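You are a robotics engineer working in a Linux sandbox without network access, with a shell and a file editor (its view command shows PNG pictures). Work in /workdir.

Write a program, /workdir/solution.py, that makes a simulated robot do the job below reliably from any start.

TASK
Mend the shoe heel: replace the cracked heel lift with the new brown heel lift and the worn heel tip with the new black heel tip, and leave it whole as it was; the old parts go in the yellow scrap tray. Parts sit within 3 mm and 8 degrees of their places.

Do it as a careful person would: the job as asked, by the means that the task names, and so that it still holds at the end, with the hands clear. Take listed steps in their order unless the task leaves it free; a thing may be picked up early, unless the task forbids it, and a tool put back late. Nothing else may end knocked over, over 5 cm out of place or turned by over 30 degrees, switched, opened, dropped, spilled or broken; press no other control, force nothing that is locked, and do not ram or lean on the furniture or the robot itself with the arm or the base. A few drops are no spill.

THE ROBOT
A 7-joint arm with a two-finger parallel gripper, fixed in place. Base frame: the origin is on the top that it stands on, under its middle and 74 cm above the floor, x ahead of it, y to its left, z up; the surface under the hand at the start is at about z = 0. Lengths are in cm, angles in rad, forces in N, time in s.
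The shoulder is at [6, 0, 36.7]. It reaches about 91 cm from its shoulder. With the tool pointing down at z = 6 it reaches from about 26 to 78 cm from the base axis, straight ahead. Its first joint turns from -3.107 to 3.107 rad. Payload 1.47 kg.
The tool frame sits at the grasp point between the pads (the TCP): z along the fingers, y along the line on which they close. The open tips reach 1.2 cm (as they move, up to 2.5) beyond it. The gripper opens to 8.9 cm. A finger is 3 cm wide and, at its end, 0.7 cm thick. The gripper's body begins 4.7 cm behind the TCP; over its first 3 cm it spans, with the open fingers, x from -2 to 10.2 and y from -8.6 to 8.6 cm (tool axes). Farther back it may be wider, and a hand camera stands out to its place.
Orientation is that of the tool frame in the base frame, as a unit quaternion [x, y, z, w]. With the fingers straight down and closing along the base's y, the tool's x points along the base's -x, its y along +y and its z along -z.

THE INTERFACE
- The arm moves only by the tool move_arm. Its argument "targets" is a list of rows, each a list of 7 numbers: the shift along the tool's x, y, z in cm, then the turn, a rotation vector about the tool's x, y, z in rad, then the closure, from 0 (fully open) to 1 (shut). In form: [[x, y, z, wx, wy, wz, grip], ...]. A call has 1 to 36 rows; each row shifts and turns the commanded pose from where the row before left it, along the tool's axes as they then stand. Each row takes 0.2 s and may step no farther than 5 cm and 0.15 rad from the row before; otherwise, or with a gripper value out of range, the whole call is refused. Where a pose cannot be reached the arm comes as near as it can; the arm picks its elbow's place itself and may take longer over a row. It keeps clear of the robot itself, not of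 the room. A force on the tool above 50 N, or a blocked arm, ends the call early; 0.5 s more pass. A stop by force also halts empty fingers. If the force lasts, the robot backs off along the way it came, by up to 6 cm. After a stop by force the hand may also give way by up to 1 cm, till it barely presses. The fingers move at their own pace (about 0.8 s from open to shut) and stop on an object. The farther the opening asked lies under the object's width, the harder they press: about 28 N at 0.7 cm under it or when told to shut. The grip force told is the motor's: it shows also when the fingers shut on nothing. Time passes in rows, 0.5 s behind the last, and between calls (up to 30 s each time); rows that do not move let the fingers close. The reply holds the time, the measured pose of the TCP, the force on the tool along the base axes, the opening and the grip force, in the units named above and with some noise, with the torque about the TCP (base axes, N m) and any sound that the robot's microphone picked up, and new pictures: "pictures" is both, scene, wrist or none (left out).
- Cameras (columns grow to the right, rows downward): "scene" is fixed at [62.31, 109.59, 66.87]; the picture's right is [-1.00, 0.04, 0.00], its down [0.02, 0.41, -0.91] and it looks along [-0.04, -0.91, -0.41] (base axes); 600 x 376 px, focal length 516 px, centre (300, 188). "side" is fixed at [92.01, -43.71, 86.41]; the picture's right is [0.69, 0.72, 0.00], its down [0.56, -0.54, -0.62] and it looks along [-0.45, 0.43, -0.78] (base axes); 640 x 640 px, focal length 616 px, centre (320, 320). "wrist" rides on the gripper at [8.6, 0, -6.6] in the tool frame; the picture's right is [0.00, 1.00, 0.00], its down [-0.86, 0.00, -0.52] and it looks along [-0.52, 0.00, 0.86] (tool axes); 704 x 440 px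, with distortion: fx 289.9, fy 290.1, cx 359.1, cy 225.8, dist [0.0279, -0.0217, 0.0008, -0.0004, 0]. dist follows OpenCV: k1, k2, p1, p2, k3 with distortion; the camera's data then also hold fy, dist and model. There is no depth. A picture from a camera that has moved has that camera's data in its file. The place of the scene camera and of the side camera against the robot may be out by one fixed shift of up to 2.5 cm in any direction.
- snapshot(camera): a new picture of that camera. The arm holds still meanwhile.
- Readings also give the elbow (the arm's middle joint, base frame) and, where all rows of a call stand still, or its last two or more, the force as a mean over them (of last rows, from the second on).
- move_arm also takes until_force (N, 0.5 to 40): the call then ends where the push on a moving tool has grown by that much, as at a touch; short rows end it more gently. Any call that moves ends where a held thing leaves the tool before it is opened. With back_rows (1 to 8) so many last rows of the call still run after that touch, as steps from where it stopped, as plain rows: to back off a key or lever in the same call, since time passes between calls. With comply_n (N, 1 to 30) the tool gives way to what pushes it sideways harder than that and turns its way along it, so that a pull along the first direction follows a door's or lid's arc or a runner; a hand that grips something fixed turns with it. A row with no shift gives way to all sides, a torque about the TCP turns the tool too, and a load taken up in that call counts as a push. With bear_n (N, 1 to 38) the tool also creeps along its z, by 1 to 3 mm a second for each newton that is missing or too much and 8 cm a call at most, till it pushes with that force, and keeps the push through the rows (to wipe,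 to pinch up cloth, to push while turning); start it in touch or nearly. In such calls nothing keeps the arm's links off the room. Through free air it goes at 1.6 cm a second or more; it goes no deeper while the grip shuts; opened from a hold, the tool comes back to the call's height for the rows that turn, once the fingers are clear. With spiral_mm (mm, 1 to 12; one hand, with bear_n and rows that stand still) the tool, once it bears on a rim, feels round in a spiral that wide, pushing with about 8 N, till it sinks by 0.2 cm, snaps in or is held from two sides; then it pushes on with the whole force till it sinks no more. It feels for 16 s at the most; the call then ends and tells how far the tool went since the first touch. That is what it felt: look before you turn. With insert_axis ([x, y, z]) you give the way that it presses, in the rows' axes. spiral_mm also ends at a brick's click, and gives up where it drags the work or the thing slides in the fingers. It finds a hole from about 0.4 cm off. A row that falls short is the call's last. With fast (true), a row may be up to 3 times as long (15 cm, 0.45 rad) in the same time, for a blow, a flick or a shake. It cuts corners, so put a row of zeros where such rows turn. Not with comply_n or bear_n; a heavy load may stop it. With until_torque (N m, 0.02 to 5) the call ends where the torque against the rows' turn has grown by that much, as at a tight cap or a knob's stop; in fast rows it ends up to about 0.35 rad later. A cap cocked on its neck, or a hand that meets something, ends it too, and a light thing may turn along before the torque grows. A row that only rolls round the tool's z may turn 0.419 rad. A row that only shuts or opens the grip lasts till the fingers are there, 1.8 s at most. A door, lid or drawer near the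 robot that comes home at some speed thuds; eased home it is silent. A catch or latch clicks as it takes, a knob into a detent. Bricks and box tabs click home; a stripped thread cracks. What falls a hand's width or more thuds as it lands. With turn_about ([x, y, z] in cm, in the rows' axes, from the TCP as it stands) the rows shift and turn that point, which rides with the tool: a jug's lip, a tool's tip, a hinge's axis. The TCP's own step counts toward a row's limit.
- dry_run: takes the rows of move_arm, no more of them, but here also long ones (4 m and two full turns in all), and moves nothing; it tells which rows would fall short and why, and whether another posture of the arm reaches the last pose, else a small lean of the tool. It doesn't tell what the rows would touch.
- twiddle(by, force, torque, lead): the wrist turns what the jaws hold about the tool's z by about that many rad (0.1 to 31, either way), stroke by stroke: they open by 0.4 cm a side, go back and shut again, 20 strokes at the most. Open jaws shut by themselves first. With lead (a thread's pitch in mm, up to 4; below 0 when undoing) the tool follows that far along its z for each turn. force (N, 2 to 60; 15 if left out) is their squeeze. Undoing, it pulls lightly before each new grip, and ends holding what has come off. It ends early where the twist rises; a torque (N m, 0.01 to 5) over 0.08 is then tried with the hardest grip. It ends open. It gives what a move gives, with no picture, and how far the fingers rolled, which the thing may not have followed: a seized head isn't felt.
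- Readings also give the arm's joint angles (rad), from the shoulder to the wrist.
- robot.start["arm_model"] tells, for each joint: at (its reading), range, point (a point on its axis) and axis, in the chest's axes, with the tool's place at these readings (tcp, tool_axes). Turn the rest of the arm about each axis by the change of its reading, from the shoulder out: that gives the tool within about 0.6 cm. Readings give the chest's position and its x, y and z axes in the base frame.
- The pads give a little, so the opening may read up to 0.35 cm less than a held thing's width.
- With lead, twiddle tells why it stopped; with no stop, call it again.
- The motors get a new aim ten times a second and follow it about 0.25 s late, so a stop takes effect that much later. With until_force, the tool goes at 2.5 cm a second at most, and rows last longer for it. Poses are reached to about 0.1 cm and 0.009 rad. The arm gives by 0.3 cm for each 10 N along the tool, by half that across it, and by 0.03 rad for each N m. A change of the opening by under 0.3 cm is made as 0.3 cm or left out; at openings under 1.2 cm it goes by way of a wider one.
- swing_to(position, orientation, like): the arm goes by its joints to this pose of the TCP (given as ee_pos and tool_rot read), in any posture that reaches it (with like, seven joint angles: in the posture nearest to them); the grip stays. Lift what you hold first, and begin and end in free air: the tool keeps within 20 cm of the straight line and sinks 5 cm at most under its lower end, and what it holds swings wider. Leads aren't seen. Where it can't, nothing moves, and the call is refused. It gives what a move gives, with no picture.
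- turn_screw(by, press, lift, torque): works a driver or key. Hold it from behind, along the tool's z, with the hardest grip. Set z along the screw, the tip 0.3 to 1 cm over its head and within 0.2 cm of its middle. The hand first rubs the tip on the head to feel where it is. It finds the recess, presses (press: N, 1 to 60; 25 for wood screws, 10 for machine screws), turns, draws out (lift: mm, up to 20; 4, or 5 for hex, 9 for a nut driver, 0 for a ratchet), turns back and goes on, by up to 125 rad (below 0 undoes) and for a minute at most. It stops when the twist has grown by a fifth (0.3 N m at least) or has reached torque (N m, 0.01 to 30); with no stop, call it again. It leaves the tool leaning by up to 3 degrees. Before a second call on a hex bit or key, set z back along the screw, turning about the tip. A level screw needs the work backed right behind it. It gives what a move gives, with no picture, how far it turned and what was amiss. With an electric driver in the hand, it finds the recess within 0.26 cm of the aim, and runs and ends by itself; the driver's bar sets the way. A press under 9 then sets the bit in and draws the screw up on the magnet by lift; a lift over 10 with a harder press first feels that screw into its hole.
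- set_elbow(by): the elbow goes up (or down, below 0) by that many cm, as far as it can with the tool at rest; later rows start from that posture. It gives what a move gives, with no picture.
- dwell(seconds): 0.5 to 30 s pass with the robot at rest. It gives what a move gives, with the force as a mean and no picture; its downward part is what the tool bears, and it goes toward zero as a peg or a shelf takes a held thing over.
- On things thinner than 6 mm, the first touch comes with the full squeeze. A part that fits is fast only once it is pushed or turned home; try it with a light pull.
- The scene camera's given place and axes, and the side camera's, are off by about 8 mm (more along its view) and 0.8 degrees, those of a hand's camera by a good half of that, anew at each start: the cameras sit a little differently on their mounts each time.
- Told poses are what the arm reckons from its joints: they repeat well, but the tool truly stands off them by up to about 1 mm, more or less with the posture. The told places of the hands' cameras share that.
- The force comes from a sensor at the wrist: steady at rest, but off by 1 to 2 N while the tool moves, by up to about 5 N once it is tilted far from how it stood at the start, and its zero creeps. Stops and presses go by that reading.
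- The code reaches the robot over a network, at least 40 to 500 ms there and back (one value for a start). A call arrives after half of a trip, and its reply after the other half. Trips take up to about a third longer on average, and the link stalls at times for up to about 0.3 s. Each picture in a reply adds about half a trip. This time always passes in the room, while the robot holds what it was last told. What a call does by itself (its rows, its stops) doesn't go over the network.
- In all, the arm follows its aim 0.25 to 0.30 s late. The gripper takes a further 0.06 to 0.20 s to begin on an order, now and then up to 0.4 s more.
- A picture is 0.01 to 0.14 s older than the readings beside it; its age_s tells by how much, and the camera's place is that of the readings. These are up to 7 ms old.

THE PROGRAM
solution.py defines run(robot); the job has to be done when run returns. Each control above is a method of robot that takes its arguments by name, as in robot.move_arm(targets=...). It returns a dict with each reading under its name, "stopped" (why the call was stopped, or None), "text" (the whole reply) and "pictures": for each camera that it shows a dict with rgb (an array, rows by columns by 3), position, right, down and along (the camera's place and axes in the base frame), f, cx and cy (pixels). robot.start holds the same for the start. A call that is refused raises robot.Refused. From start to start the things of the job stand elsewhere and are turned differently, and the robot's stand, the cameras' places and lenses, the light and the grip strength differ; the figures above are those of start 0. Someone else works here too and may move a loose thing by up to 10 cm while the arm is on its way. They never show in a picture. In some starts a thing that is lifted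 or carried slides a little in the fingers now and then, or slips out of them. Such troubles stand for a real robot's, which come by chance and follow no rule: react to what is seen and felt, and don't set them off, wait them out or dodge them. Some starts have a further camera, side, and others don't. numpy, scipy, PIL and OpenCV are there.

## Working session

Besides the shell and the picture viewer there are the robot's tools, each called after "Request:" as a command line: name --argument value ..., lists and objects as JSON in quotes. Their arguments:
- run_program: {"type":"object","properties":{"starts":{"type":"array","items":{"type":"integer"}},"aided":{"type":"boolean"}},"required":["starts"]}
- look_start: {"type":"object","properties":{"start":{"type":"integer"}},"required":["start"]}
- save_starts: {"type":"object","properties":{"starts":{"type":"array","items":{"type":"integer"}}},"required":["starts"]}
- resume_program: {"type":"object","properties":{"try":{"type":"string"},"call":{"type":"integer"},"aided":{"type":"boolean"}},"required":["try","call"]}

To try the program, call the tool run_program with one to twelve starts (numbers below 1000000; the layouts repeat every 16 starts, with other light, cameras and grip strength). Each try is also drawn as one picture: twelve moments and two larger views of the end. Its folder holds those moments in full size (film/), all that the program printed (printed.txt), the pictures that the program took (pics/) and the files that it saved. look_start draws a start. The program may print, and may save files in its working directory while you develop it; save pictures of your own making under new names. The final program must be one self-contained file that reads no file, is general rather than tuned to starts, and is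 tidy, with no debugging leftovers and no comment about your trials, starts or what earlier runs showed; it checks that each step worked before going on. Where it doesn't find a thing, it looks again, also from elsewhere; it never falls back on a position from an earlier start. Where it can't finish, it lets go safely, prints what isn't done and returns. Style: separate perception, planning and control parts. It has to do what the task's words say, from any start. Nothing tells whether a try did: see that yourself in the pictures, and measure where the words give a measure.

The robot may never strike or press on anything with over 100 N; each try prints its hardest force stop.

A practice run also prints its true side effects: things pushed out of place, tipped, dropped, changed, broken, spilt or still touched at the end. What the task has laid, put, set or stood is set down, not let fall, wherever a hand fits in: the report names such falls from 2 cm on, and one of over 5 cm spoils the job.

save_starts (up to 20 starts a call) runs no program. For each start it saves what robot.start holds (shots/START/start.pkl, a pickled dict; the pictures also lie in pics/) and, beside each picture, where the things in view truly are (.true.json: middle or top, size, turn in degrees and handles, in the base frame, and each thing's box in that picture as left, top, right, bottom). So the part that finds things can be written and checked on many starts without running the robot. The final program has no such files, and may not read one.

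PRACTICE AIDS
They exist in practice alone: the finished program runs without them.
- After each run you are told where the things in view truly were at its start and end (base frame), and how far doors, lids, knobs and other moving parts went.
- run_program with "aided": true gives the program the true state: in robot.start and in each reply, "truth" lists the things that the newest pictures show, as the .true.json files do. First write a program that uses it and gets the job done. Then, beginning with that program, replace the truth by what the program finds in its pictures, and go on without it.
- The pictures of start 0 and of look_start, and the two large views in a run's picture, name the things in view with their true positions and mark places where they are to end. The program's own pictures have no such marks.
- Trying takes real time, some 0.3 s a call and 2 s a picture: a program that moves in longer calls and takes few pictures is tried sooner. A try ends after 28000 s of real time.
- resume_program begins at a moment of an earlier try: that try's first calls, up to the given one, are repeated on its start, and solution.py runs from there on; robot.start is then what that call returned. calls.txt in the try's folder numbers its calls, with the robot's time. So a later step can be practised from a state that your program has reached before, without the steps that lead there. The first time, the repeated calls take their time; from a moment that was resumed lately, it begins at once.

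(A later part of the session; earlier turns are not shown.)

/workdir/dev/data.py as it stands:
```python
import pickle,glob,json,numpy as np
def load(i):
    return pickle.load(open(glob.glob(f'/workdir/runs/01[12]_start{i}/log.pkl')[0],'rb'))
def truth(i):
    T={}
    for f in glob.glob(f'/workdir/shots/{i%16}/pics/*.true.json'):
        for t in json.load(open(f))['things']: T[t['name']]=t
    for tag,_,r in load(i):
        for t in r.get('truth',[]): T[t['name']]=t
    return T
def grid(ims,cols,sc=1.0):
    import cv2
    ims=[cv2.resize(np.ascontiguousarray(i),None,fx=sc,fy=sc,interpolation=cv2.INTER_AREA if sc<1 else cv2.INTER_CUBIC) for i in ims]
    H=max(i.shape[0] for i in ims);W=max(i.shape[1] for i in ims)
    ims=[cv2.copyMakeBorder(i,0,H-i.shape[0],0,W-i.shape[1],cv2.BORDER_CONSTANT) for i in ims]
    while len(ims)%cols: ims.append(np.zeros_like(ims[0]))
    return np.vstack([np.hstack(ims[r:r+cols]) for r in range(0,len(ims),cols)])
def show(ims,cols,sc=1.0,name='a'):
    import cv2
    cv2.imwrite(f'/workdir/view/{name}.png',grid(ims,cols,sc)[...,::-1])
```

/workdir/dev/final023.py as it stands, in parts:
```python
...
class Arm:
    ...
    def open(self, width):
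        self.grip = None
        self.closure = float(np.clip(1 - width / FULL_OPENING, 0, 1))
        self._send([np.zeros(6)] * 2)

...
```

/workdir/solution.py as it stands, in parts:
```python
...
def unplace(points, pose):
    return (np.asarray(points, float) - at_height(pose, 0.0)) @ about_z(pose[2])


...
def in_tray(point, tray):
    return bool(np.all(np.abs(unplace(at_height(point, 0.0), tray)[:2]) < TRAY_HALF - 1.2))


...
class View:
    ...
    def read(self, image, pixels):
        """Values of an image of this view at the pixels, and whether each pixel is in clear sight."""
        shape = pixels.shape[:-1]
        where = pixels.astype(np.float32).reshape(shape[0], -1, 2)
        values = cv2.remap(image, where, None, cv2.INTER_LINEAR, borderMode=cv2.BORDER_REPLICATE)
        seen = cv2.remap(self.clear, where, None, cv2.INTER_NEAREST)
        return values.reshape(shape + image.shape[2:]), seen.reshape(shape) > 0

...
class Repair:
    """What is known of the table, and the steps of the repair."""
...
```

Request:
run_program --starts '[4096,5137,6178,7219,8260,9301,10342,11383,12424,13469,14510,15551]' --aided false

```text
start 4096: the program ran to its end; ended at 443 s after 203 calls; force stops 0; side effects: none; picture: runs/025_start4096/film.png
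truly, at the start (base frame, cm): beige heel lift middle [57.2, -4.9, 10.1], turned 135.0 degrees; brown heel lift middle [57.0, 5.2, 0.5], turned -22.0 degrees; cream heel lift middle [57.2, -4.9, 11.9], turned 135.0 degrees; black heel tip middle [40.9, 20.0, 0.5], turned -127.0 degrees; cracked heel lift middle [57.2, -4.9, 11.0], turned 135.0 degrees; worn heel tip middle [57.2, -4.9, 12.8], turned 135.0 degrees; heel scrap top [41.5, -3.0, 0.4], turned 135.0 degrees
truly, at the end (base frame, cm): beige heel lift middle [57.2, -4.9, 10.1], turned 134.0 degrees; brown heel lift middle [57.2, -4.8, 11.0], turned 134.0 degrees; cream heel lift middle [57.2, -4.8, 11.9], turned 135.0 degrees; black heel tip middle [57.2, -4.9, 12.8], turned 135.0 degrees; cracked heel lift middle [39.2, -5.7, 0.9], turned 30.0 degrees; worn heel tip middle [44.2, -0.5, 0.9], turned 16.0 degrees; heel scrap top [41.5, -3.0, 0.4], turned 135.0 degrees; yellow scrap tray middle [41.5, -3.0, 1.3], turned 135.0 degrees; leaflet middle [31.4, -36.1, 13.3], turned 122.0 degrees
The heel is mended.

start 5137: the program ran to its end; ended at 422 s after 216 calls; force stops 0; side effects: none; picture: runs/025_start5137/film.png
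truly, at the start (base frame, cm): beige heel lift middle [64.3, -12.0, 10.1], turned 135.0 degrees; brown heel lift middle [54.4, -4.0, 0.5], turned -142.0 degrees; cream heel lift middle [64.3, -12.0, 11.9], turned 135.0 degrees; black heel tip middle [44.0, -3.2, 0.5], turned 158.0 degrees; cracked heel lift middle [64.3, -12.0, 11.0], turned 135.0 degrees; worn heel tip middle [64.3, -12.0, 12.8], turned 135.0 degrees; heel scrap top [51.5, -24.6, 0.4], turned 108.0 degrees; leaflet middle [29.8, -36.9, 13.3], turned 138.0 degrees; yellow scrap tray middle [51.5, -24.6, 1.3], turned 108.0 degrees
truly, at the end (base frame, cm): beige heel lift middle [64.3, -12.0, 10.1], turned 135.0 degrees; brown heel lift middle [64.3, -12.0, 11.0], turned 135.0 degrees; cream heel lift middle [64.3, -12.0, 11.9], turned 135.0 degrees; black heel tip middle [64.3, -12.0, 12.8], turned 135.0 degrees; cracked heel lift middle [48.6, -25.3, 0.9], turned 34.0 degrees; worn heel tip middle [55.1, -23.1, 0.9], turned 50.0 degrees; heel scrap top [51.5, -24.6, 0.4], turned 108.0 degrees; yellow scrap tray middle [51.5, -24.6, 1.3], turned 108.0 degrees; leaflet middle [29.8, -36.9, 13.3], turned 138.0 degrees
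The heel is mended.

start 6178: the program ran to its end; ended at 463 s after 210 calls; force stops 0; side effects: none; picture: runs/025_start6178/film.png
truly, at the start (base frame, cm): beige heel lift middle [67.8, -1.3, 10.1], turned 135.0 degrees; brown heel lift middle [64.7, -15.0, 0.5], turned -101.0 degrees; cream heel lift middle [67.8, -1.3, 11.9], turned 135.0 degrees; black heel tip middle [56.0, 20.8, 0.5], turned -16.0 degrees; cracked heel lift middle [67.8, -1.3, 11.0], turned 135.0 degrees; worn heel tip middle [67.8, -1.4, 12.8], turned 135.0 degrees; heel scrap top [58.7, 1.7, 0.4], turned 134.0 degrees
truly, at the end (base frame, cm): beige heel lift middle [67.9, -1.3, 10.1], turned 135.0 degrees; brown heel lift middle [67.8, -1.4, 11.0], turned 133.0 degrees; cream heel lift middle [67.9, -1.4, 11.9], turned 135.0 degrees; black heel tip middle [67.8, -1.4, 12.8], turned 135.0 degrees; cracked heel lift middle [62.0, 4.2, 0.9], turned -46.0 degrees; worn heel tip middle [56.7, -0.6, 0.9], turned 29.0 degrees; heel scrap top [58.8, 1.8, 0.4], turned 134.0 degrees; yellow scrap tray middle [58.8, 1.8, 1.3], turned 134.0 degrees; leaflet middle [53.3, -33.4, 13.3], turned 137.0 degrees
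The heel is mended.

start 7219: the program ran to its end; ended at 332 s after 160 calls; force stops 0; side effects: none; picture: runs/025_start7219/film.png
truly, at the start (base frame, cm): beige heel lift middle [64.3, -4.9, 10.1], turned 135.0 degrees; brown heel lift middle [58.3, -11.6, 0.5], turned 93.0 degrees; cream heel lift middle [64.3, -4.9, 11.9], turned 135.0 degrees; black heel tip middle [57.7, 12.2, 0.5], turned 74.0 degrees; cracked heel lift middle [64.3, -4.9, 11.0], turned 135.0 degrees; worn heel tip middle [64.3, -4.9, 12.8], turned 135.0 degrees; heel scrap top [48.7, -0.2, 0.4], turned 126.0 degrees; yellow scrap tray middle [48.7, -0.2, 1.3], turned 126.0 degrees; leaflet middle [46.5, -38.5, 13.3], turned 144.0 degrees
truly, at the end (base frame, cm): beige heel lift middle [64.3, -4.9, 10.1], turned 136.0 degrees; brown heel lift middle [52.9, 2.1, 1.8], turned 60.0 degrees; cream heel lift middle [44.5, 18.6, 0.5], turned 115.0 degrees; black heel tip middle [57.7, 12.2, 0.5], turned 74.0 degrees; cracked heel lift middle [47.7, -1.7, 0.9], turned 22.0 degrees; worn heel tip middle [52.4, 2.0, 0.9], turned -9.0 degrees; heel scrap top [48.7, -0.2, 0.4], turned 126.0 degrees; leaflet middle [46.5, -38.5, 13.3], turned 144.0 degrees; yellow scrap tray middle [48.7, -0.2, 1.3], turned 126.0 degrees
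The brown heel lift slipped out of the fingers.
Stopped: the brown heel lift is not to be found. Not done: fit the brown heel lift; put the cream heel lift back; fit the black heel tip and press it home; check the heel and the tray.

start 8260: the program ran to its end; ended at 375 s after 189 calls; force stops 0; side effects: none; picture: runs/025_start8260/film.png
truly, at the start (base frame, cm): beige heel lift middle [67.8, -1.3, 10.1], turned 135.0 degrees; brown heel lift middle [61.6, 13.3, 0.5], turned 98.0 degrees; cream heel lift middle [67.8, -1.3, 11.9], turned 135.0 degrees; black heel tip middle [52.3, 23.2, 0.5], turned 94.0 degrees; cracked heel lift middle [67.8, -1.3, 11.0], turned 135.0 degrees; worn heel tip middle [67.8, -1.4, 12.8], turned 135.0 degrees; heel scrap top [51.0, 1.0, 0.4], turned 119.0 degrees; yellow scrap tray middle [51.0, 1.0, 1.3], turned 119.0 degrees
truly, at the end (base frame, cm): beige heel lift middle [67.8, -1.4, 10.1], turned 136.0 degrees; brown heel lift middle [67.9, -1.3, 11.0], turned 135.0 degrees; cream heel lift middle [67.9, -1.3, 11.9], turned 135.0 degrees; black heel tip middle [67.8, -1.4, 12.8], turned 135.0 degrees; cracked heel lift middle [47.7, -1.9, 0.9], turned -120.0 degrees; worn heel tip middle [55.1, 2.5, 0.9], turned -15.0 degrees; heel scrap top [51.0, 1.0, 0.4], turned 119.0 degrees; yellow scrap tray middle [51.0, 1.0, 1.3], turned 119.0 degrees; leaflet middle [42.4, -24.5, 13.3], turned 127.0 degrees
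The heel is mended.

start 9301: the program ran to its end; ended at 484 s after 219 calls; force stops 0; side effects: none; picture: runs/025_start9301/film.png
truly, at the start (base frame, cm): beige heel lift middle [64.3, -4.9, 10.1], turned 135.0 degrees; brown heel lift middle [59.8, 10.3, 0.5], turned -12.0 degrees; cream heel lift middle [64.3, -4.9, 11.9], turned 135.0 degrees; black heel tip middle [68.6, 1.9, 0.5], turned 6.0 degrees; cracked heel lift middle [64.3, -4.9, 11.0], turned 135.0 degrees; worn heel tip middle [64.3, -4.9, 12.8], turned 135.0 degrees; heel scrap top [50.6, -2.4, 0.4], turned 139.0 degrees
truly, at the end (base frame, cm): beige heel lift middle [64.3, -4.9, 10.1], turned 135.0 degrees; brown heel lift middle [64.2, -4.9, 11.0], turned 134.0 degrees; cream heel lift middle [64.3, -4.9, 11.9], turned 135.0 degrees; black heel tip middle [64.3, -4.9, 12.8], turned 135.0 degrees; cracked heel lift middle [48.2, -5.3, 0.9], turned 33.0 degrees; worn heel tip middle [52.9, 0.1, 0.9], turned 18.0 degrees; heel scrap top [50.6, -2.4, 0.4], turned 139.0 degrees; yellow scrap tray middle [50.6, -2.4, 1.3], turned 139.0 degrees; leaflet middle [38.9, -32.2, 13.3], turned 118.0 degrees
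The heel is mended.

start 10342: the program ran to its end; ended at 417 s after 200 calls; force stops 0; side effects: none; picture: runs/025_start10342/film.png
truly, at the start (base frame, cm): beige heel lift middle [57.2, -12.0, 10.1], turned 135.0 degrees; brown heel lift middle [61.0, -3.0, 0.5], turned 153.0 degrees; cream heel lift middle [57.2, -12.0, 11.9], turned 135.0 degrees; black heel tip middle [51.1, 7.1, 0.5], turned -13.0 degrees; cracked heel lift middle [57.2, -12.0, 11.0], turned 135.0 degrees; worn heel tip middle [57.2, -12.0, 12.8], turned 135.0 degrees; heel scrap top [39.7, -6.0, 0.4], turned 150.0 degrees; yellow scrap tray middle [39.7, -6.0, 1.3], turned 150.0 degrees; leaflet middle [30.4, -41.4, 13.3], turned 119.0 degrees
truly, at the end (base frame, cm): beige heel lift middle [57.3, -12.0, 10.1], turned 135.0 degrees; brown heel lift middle [57.3, -12.0, 11.0], turned 135.0 degrees; cream heel lift middle [57.3, -12.0, 11.9], turned 135.0 degrees; black heel tip middle [57.2, -12.0, 12.8], turned 135.0 degrees; cracked heel lift middle [41.6, -3.5, 0.9], turned -105.0 degrees; worn heel tip middle [38.2, -9.4, 0.9], turned -75.0 degrees; heel scrap top [39.7, -6.0, 0.4], turned 150.0 degrees; yellow scrap tray middle [39.7, -6.0, 1.3], turned 150.0 degrees; leaflet middle [30.4, -41.4, 13.3], turned 119.0 degrees
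The brown heel lift slipped out of the fingers.
The heel is mended.

start 11383: the program ran to its end; ended at 456 s after 219 calls; force stops 0; side effects: none; picture: runs/025_start11383/film.png
truly, at the start (base frame, cm): beige heel lift middle [46.6, -36.7, 10.1], turned 135.0 degrees; brown heel lift middle [56.8, -35.3, 0.5], turned -81.0 degrees; cream heel lift middle [46.6, -36.7, 11.9], turned 135.0 degrees; black heel tip middle [30.3, -20.4, 0.5], turned 107.0 degrees; cracked heel lift middle [46.6, -36.7, 11.0], turned 135.0 degrees; worn heel tip middle [46.6, -36.7, 12.8], turned 135.0 degrees; heel scrap top [35.1, -36.1, 0.4], turned 152.0 degrees; yellow scrap tray middle [35.1, -36.1, 1.3], turned 152.0 degrees; leaflet middle [24.8, -64.7, 13.3], turned 120.0 degrees
truly, at the end (base frame, cm): beige heel lift middle [46.6, -36.7, 10.1], turned 135.0 degrees; brown heel lift middle [46.7, -36.7, 11.0], turned 135.0 degrees; cream heel lift middle [46.7, -36.7, 11.9], turned 135.0 degrees; black heel tip middle [46.6, -36.7, 12.8], turned 135.0 degrees; cracked heel lift middle [33.9, -39.5, 0.9], turned 48.0 degrees; worn heel tip middle [37.2, -33.3, 0.9], turned 16.0 degrees; heel scrap top [35.1, -36.2, 0.4], turned 152.0 degrees; yellow scrap tray middle [35.1, -36.2, 1.3], turned 152.0 degrees; leaflet middle [24.8, -64.7, 13.3], turned 120.0 degrees
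The heel is mended.

start 12424: the program ran to its end; ended at 450 s after 203 calls; force stops 0; side effects: none; picture: runs/025_start12424/film.png
truly, at the start (base frame, cm): beige heel lift middle [42.0, -43.9, 10.1], turned 90.0 degrees; brown heel lift middle [48.7, -40.6, 0.5], turned -62.0 degrees; cream heel lift middle [42.0, -43.9, 11.9], turned 90.0 degrees; black heel tip middle [50.2, -29.1, 0.5], turned -48.0 degrees; cracked heel lift middle [42.0, -43.9, 11.0], turned 90.0 degrees; worn heel tip middle [42.0, -43.9, 12.8], turned 90.0 degrees; heel scrap top [29.1, -29.4, 0.4], turned 92.0 degrees; leaflet middle [0.5, -39.2, 13.3], turned 74.0 degrees; yellow scrap tray middle [29.1, -29.4, 1.3], turned 92.0 degrees
truly, at the end (base frame, cm): beige heel lift middle [42.1, -43.9, 10.1], turned 90.0 degrees; brown heel lift middle [42.0, -43.9, 11.0], turned 90.0 degrees; cream heel lift middle [42.1, -43.9, 11.9], turned 90.0 degrees; black heel tip middle [42.0, -43.9, 12.8], turned 90.0 degrees; cracked heel lift middle [26.0, -29.7, 0.9], turned -12.0 degrees; worn heel tip middle [33.1, -29.2, 0.9], turned -27.0 degrees; heel scrap top [29.1, -29.4, 0.4], turned 92.0 degrees; yellow scrap tray middle [29.1, -29.4, 1.3], turned 92.0 degrees; leaflet middle [0.5, -39.2, 13.3], turned 74.0 degrees
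The heel is mended.

start 13469: the program ran to its end; ended at 465 s after 217 calls; force stops 0; side effects: none; picture: runs/025_start13469/film.png
truly, at the start (base frame, cm): beige heel lift middle [64.3, -4.9, 10.1], turned 135.0 degrees; brown heel lift middle [40.7, 7.1, 0.5], turned 109.0 degrees; cream heel lift middle [64.3, -4.9, 11.9], turned 135.0 degrees; black heel tip middle [60.5, 4.4, 0.5], turned 115.0 degrees; cracked heel lift middle [64.3, -4.9, 11.0], turned 135.0 degrees; worn heel tip middle [64.3, -4.9, 12.8], turned 135.0 degrees; heel scrap top [49.4, -7.2, 0.4], turned 119.0 degrees; yellow scrap tray middle [49.4, -7.2, 1.3], turned 119.0 degrees
truly, at the end (base frame, cm): beige heel lift middle [64.3, -4.9, 10.1], turned 135.0 degrees; brown heel lift middle [64.3, -4.9, 11.0], turned 135.0 degrees; cream heel lift middle [64.3, -4.9, 11.9], turned 135.0 degrees; black heel tip middle [64.3, -4.9, 12.8], turned 135.0 degrees; cracked heel lift middle [46.6, -8.8, 0.9], turned 14.0 degrees; worn heel tip middle [52.9, -5.3, 0.9], turned 14.0 degrees; heel scrap top [49.4, -7.2, 0.4], turned 119.0 degrees; yellow scrap tray middle [49.4, -7.2, 1.3], turned 119.0 degrees; leaflet middle [40.7, -36.0, 13.3], turned 151.0 degrees
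The heel is mended.

start 14510: the program ran to its end; ended at 484 s after 213 calls; force stops 0; side effects: none; picture: runs/025_start14510/film.png
truly, at the start (base frame, cm): beige heel lift middle [67.8, -1.3, 10.1], turned 135.0 degrees; brown heel lift middle [77.8, 3.5, 0.5], turned -120.0 degrees; cream heel lift middle [67.8, -1.3, 11.9], turned 135.0 degrees; black heel tip middle [45.5, 19.7, 0.5], turned 69.0 degrees; cracked heel lift middle [67.8, -1.3, 11.0], turned 135.0 degrees; worn heel tip middle [67.8, -1.4, 12.8], turned 135.0 degrees; heel scrap top [56.5, -0.8, 0.4], turned 172.0 degrees; leaflet middle [41.3, -23.3, 13.3], turned 123.0 degrees; yellow scrap tray middle [56.5, -0.8, 1.3], turned 172.0 degrees
truly, at the end (base frame, cm): beige heel lift middle [67.9, -1.3, 10.1], turned 135.0 degrees; brown heel lift middle [67.9, -1.3, 11.0], turned 135.0 degrees; cream heel lift middle [67.9, -1.3, 11.9], turned 135.0 degrees; black heel tip middle [67.8, -1.4, 12.8], turned 135.0 degrees; cracked heel lift middle [57.4, 2.4, 0.9], turned -84.0 degrees; worn heel tip middle [56.2, -4.3, 0.9], turned -54.0 degrees; heel scrap top [56.5, -0.8, 0.4], turned 172.0 degrees; yellow scrap tray middle [56.5, -0.8, 1.3], turned 172.0 degrees; leaflet middle [41.3, -23.3, 13.3], turned 123.0 degrees
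The heel is mended.

start 15551: the program ran to its end; ended at 493 s after 213 calls; force stops 0; side effects: none; picture: runs/025_start15551/film.png
truly, at the start (base frame, cm): beige heel lift middle [58.9, 17.0, 10.1], turned 180.0 degrees; brown heel lift middle [71.8, 24.7, 0.5], turned 91.0 degrees; cream heel lift middle [58.9, 17.0, 11.9], turned 180.0 degrees; black heel tip middle [52.6, 25.1, 0.5], turned -6.0 degrees; cracked heel lift middle [58.9, 17.0, 11.0], turned 180.0 degrees; worn heel tip middle [58.9, 17.0, 12.8], turned 180.0 degrees; heel scrap top [42.8, 7.8, 0.4], turned 161.0 degrees; yellow scrap tray middle [42.8, 7.8, 1.3], turned 161.0 degrees
truly, at the end (base frame, cm): beige heel lift middle [59.0, 16.9, 10.1], turned 180.0 degrees; brown heel lift middle [59.0, 16.9, 11.0], turned -180.0 degrees; cream heel lift middle [59.0, 17.0, 11.9], turned 180.0 degrees; black heel tip middle [58.9, 17.0, 12.8], turned 180.0 degrees; cracked heel lift middle [42.0, 4.8, 0.9], turned 55.0 degrees; worn heel tip middle [44.7, 11.7, 0.9], turned 41.0 degrees; heel scrap top [42.8, 7.8, 0.4], turned 161.0 degrees; yellow scrap tray middle [42.8, 7.8, 1.3], turned 161.0 degrees; leaflet middle [67.7, -21.5, 13.3], turned -178.0 degrees
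The heel is mended.
```

View /workdir/runs/025_start7219/film.png

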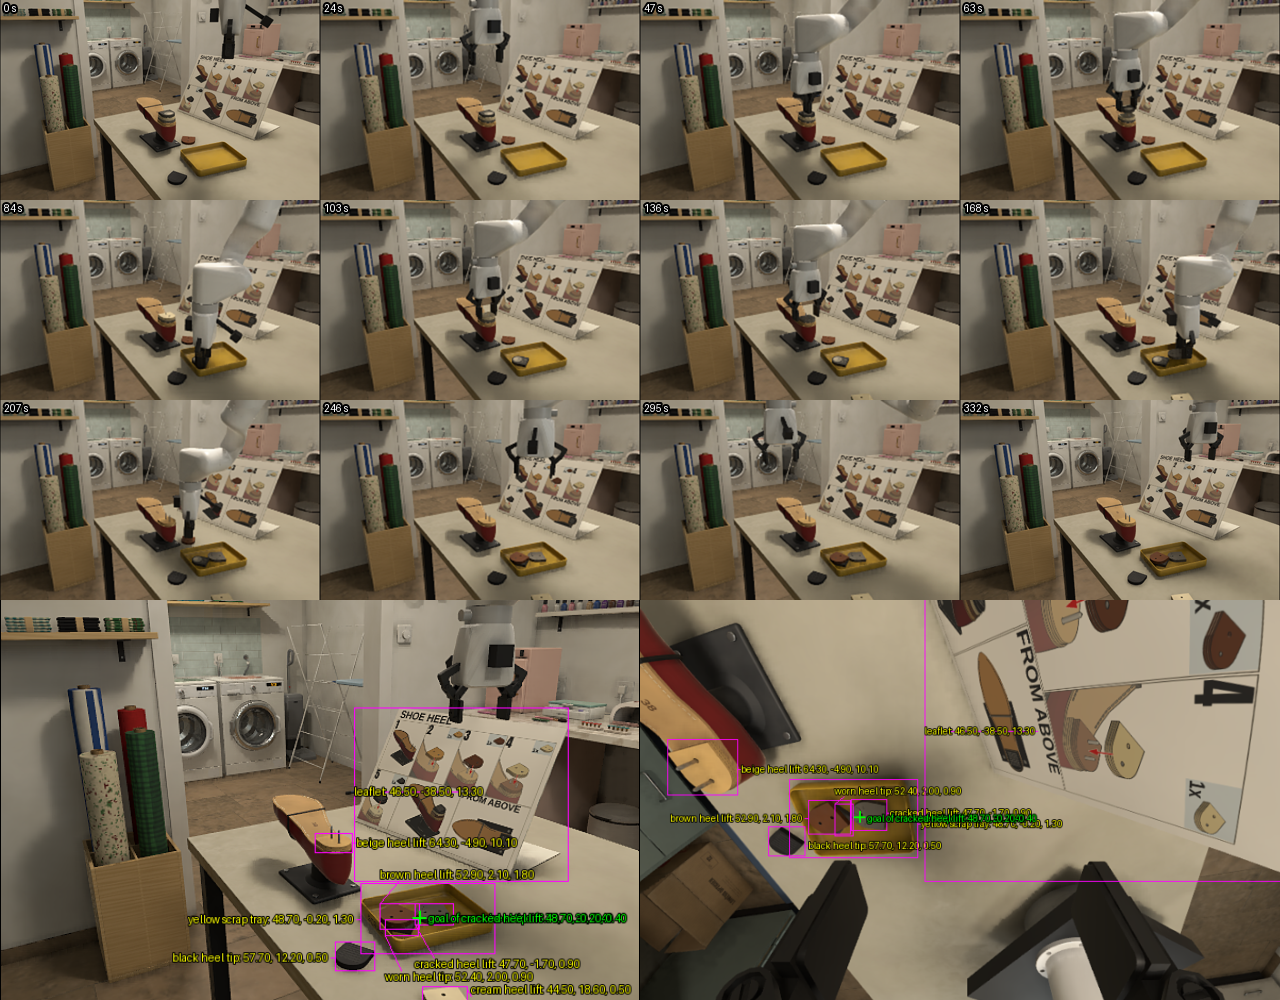

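```bash
cd /workdir; sed -n 84,125p runs/025_start7219/calls.txt | tr '\n' ';'; echo; python - <<'E'
import json,glob,numpy as np
for f in sorted(glob.glob('runs/025_start7219/pics/*_wrist.json'))[12:]:
    j=json.load(open(f))
    p=np.array(j['position']);a=np.array(j['along'])
    h=-a[:2]/np.linalg.norm(a[:2])
    print(f[-14:-11],np.round(np.r_[p[:2]-8.6*h,p[2]-6.6],1),round(np.degrees(np.arctan2(h[1],h[0]))),end=' | ')
E
cat dev/use.py
```

```text
84 174.5 s move_arm;85 176.7 s move_arm;86 184.4 s move_arm;87 186.6 s move_arm;88 186.7 s snapshot;89 188.3 s move_arm;90 196.0 s move_arm;91 197.4 s move_arm;92 197.5 s snapshot;93 199.1 s move_arm;94 201.1 s move_arm;95 207.5 s move_arm;96 207.5 s snapshot;97 209.8 s move_arm;98 211.9 s move_arm;99 212.9 s move_arm;100 214.3 s move_arm;101 216.1 s move_arm;102 218.4 s move_arm;103 221.9 s move_arm;104 223.5 s move_arm;105 224.8 s move_arm;106 231.6 s move_arm;107 231.7 s snapshot;108 239.4 s move_arm;109 239.5 s snapshot;110 245.7 s move_arm;111 245.7 s snapshot;112 248.5 s move_arm;113 248.5 s snapshot;114 251.2 s move_arm;115 251.3 s snapshot;116 253.5 s move_arm;117 253.6 s snapshot;118 256.0 s move_arm;119 256.0 s snapshot;120 264.0 s move_arm;121 266.4 s move_arm;122 266.4 s snapshot;123 268.6 s move_arm;124 268.6 s snapshot;125 270.8 s move_arm;
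098 [48.4  0.3 21.9] 155 | 111 [48.5  0.2 22. ] 155 | 116 [ 58.  -12.3  18.8] -135 | 121 [ 58.1 -11.5   5.5] -176 | 134 [49.  -3.1 19. ] 150 | 136 [49.8 -4.6 27.8] -99 | 139 [49.9 -2.6 27.8] 90 | 141 [74.4 -4.  29.9] 45 | 143 [61.4  4.6 29.9] 109 | 145 [49.7 15.8 29.9] 126 | 147 [36.7  2.5 29.9] 160 | 151 [49.4 -7.9 29.9] -164 | 153 [ 62.4 -18.3  29.8] -135 | 155 [ 69.4 -25.9  29.8] -99 | 157 [ 72.9 -14.5  29.9] 1 | 159 [73.1 13.5 29.9] 56 | 164 [ 41.1 -22.5  30. ] -143 | 170 [74.3 -4.1 29.9] 131 | 173 [60.7  3.  30. ] -151 | 175 [49.7 14.2 29.9] -136 | 178 [37.3  1.2 29.9] -109 | 180 [50.6 -8.9 29.8] -83 | 182 [ 63.8 -18.5  30. ] -49 | 184 [ 69.8 -25.1  29.9] -13 | 186 [ 73. -14.  30.] 87 | 188 [73.1 13.4 29.9] 141 | 193 [ 42.4 -22.7  29.9] -57 | import sys,glob,pickle,time
sys.path.insert(0,'/workdir/dev')
from data import *
for f in sorted(glob.glob('/workdir/src/p*.py')): exec(compile(open(f).read(),f,'exec'))
np.set_printoptions(precision=2,suppress=True,linewidth=200)
def mkview(m,s,mount,margin=0.5):
    v=View(s['pictures']['wrist'],mount); v.tcp=np.array(m['ee_pos']); v.axes=Rotation.from_quat(m['tool_rot']).as_matrix(); v.opening=m['opening']
    v.hide_fingers(v.tcp,v.axes,v.opening,margin); return v
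def tpose(t): return np.array([*t['centre'][:2],np.radians(t['yaw'])])
def perr(p,t,per=2*np.pi):
    if p is None: return None
    q=tpose(t); d=unplace([p[0],p[1],0],q); return np.array([d[0],d[1],np.degrees((p[2]-q[2]+per/2)%per-per/2)])
```

```bash
cd /workdir; cp -r src dev/src023; grep -h -B3 -A12 "raised Dropped" runs/020_start55/notes.txt | head -40 | cut -c1-200; python - <<'E'
import pickle
st,calls=pickle.load(open('/workdir/runs/020_start55/calls.pkl','rb'))
for k,(n,kw,r) in enumerate(calls):
    if r.get('stopped') and 'left' in r['stopped']:
        print(k,r['text'][:700]); print(calls[k+1][2]['text'][:400])
print([ (t['name'],{k:v for k,v in t.items() if k!='name'}) for t in st['truth']][1])
E
```

```text
[88 t183]   pinch  brown Fit([ 56.91 -35.15   0.  ] -80.2 s0.40 v1.00) Hand([ 57.48 -34.93   2.65] 15 -10)
[92 t193]    find_near -> Fit([ 56.84 -35.28   0.  ] -79.9 s0.68 v1.00) brown exp Fit([ 56.91 -35.15   0.  ] -80.2 s0.40 v1.00) truth [56.8, -35.3, 0.5] -81.0 0
[94 t198]    lower -> True tcp [57.59, -35.08, 2.31] F [-0.1, -0.1, 0.4]
[98 t204]   pinch raised Dropped()
[98 t204]  pick_up raised Dropped()
[98 t204]  lose  brown Fit([ 58.62 -34.87  10.42] -79.9 s0.00 v0.00)
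[99 t206]  pick_up  brown True
[99 t206]   locate  brown
[103 t211]    find_parts -> {brown:Fit([ 57.16 -34.81   0.  ] -82.1 s0.44 v1.00)}
[103 t211]   locate -> Fit([ 57.16 -34.81   0.  ] -82.1 s0.44 v1.00)
[103 t211]   plan_grasp -> (Hand([ 57.74 -34.62   2.65] 13 -10), False)
[103 t211]   pinch  brown Fit([ 57.16 -34.81   0.  ] -82.1 s0.44 v1.00) Hand([ 57.74 -34.62   2.65] 13 -10)
[107 t222]    find_near -> Fit([ 57.16 -34.93   0.  ] -81.7 s0.76 v1.00) brown exp Fit([ 57.16 -34.81   0.  ] -82.1 s0.44 v1.00) truth [57.0, -35.0, 0.5] -82.0 0
[109 t227]    lower -> True tcp [57.84, -34.69, 2.31] F [0.4, 0.1, 0.6]
[113 t234]   pinch -> True
[113 t234]   park  brown
[113 t234]    set_down  Hand([ 19.57 -29.31   2.77] 74 -10) 0.00
97 time: 204.5
ee_pos: [59.3, -34.64, 13.06]
tool_rot: [0.988, 0.131, -0.086, 0.012]
wrist_force: [-0.2, -0.2, 0.1]
moment: [0.02, -0.03, 0.0]
opening: 0.0
gripper_force: 22.4
joint angles: [-0.218, 0.962, -0.494, 1.257, 0.302, 1.129, -0.955]
elbow: [31.49, -8.19, 49.71]
joints allow a turn about the tool's z of: [4.363, -2.443]
chest position: [-0.01, -0.01, 36.7]
chest axes: [[1.0, 0.0, 0.0], [0.0, 1.0, 0.0], [0.0, 0.0, 1.0]]
stopped in row 5: the held thing left the tool; the commanded pose is now the measured one
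time: 206.2
ee_pos: [59.3, -34.63, 13.04]
tool_rot: [0.988, 0.131, -0.086, 0.011]
wrist_force: [-0.1, 0.2, -0.1]
mean force: [-0.05, 0.23, -0.24]
moment: [-0.02, -0.01, 0.01]
opening: 6.44
gripper_force: 0.0
joint angles: [-0.218, 0.963, -0.492, 1.255, 0.302, 1.131, -0.955]
elbow: [31.48, -8.2, 49.61]
joints allow a turn about the tool's z of: [4.363, -2.443]
chest position: [-0.01, -0.01, 36.7]
c
('brown heel lift', {'centre': [56.8, -35.3, 0.5], 'size': [5.2, 5.0, 0.9], 'yaw': -81.0, 'tilt': 0, 'foot_top_z': [0.0, 0.9]})
```

```bash
cd /workdir; cat > dev/inject.py <<'E'

# ---- development: forced drops ----
_run_logged=run
_jobs=[]
_old_init=Repair.__init__
def _new_init(self,robot): _old_init(self,robot); _jobs.append(self)
Repair.__init__=_new_init
P_ROW,P_TRAY,P_SHOE,MAX_DROPS=0.007,0.03,0.007,3
class _Inject:
    def __init__(s,robot):
        s._r=robot; s.start=robot.start; s.Refused=robot.Refused; s.n=0; s.log=[]
        s.rng=np.random.default_rng(int(np.asarray(robot.start['pictures']['wrist']['rgb']).sum()))
    def __getattr__(s,n): return getattr(s._r,n)
    def move_arm(s,targets,**k):
        job=_jobs[-1]; arm=job.arm
        if arm.grip is None or k or s.n>=MAX_DROPS or len(targets)<4: return s._r.move_arm(targets=targets,**k)
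        p,A=arm.aim.copy(),arm.aim_axes.copy()
        for j,row in enumerate(targets[:-2]):
            p=p+A@row[:3]; A=A@Rotation.from_rotvec(row[3:6]).as_matrix()
            q=unplace(p,job.heel); over_shoe=-22<q[0]<3 and abs(q[1])<4
            pr=P_TRAY if in_tray(p,job.tray) else P_SHOE if over_shoe else P_ROW
            if p[2]>8 and s.rng.random()<pr:
                s.n+=1; name=arm.grip.part.name; c=1-(arm.opening+1.0)/8.9
                rows=[list(r) for r in targets[:j]]+[list(r[:6])+[c] for r in targets[j:j+3]]
                s._r.move_arm(targets=rows)
                r=s._r.move_arm(targets=[[0]*6+[1.0]]*2); r['stopped']='stopped in row 1: the held thing left the tool'
                s._r.dwell(seconds=1.0); T=None
                for cam in ('scene','wrist'):
                    T=T or next((t for t in s._r.snapshot(camera=cam).get('truth',[]) if t['name']==name),None)
                where='tray' if T and in_tray(T['centre'],job.tray) else ''
                print(f"DROP t{r['time']:.0f} {name.split()[0]} from {np.round(r['ee_pos'])} ->",T and (T['centre'],T['tilt']),where)
                return r
        return s._r.move_arm(targets=targets,**k)
def run(robot): _run_logged(_Inject(robot))
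E
cat > dev/build.sh <<'E'
#!/bin/bash
cd /workdir; cat src/p*.py > solution.py; [ "$1" = final ] || cat dev/dbg.py >> solution.py; [ "$1" = inject ] && cat dev/inject.py >> solution.py; python -c "import ast;ast.parse(open('solution.py').read())"
E
dev/build.sh inject; tail -3 solution.py
```

```text
                return r
        return s._r.move_arm(targets=targets,**k)
def run(robot): _run_logged(_Inject(robot))
```

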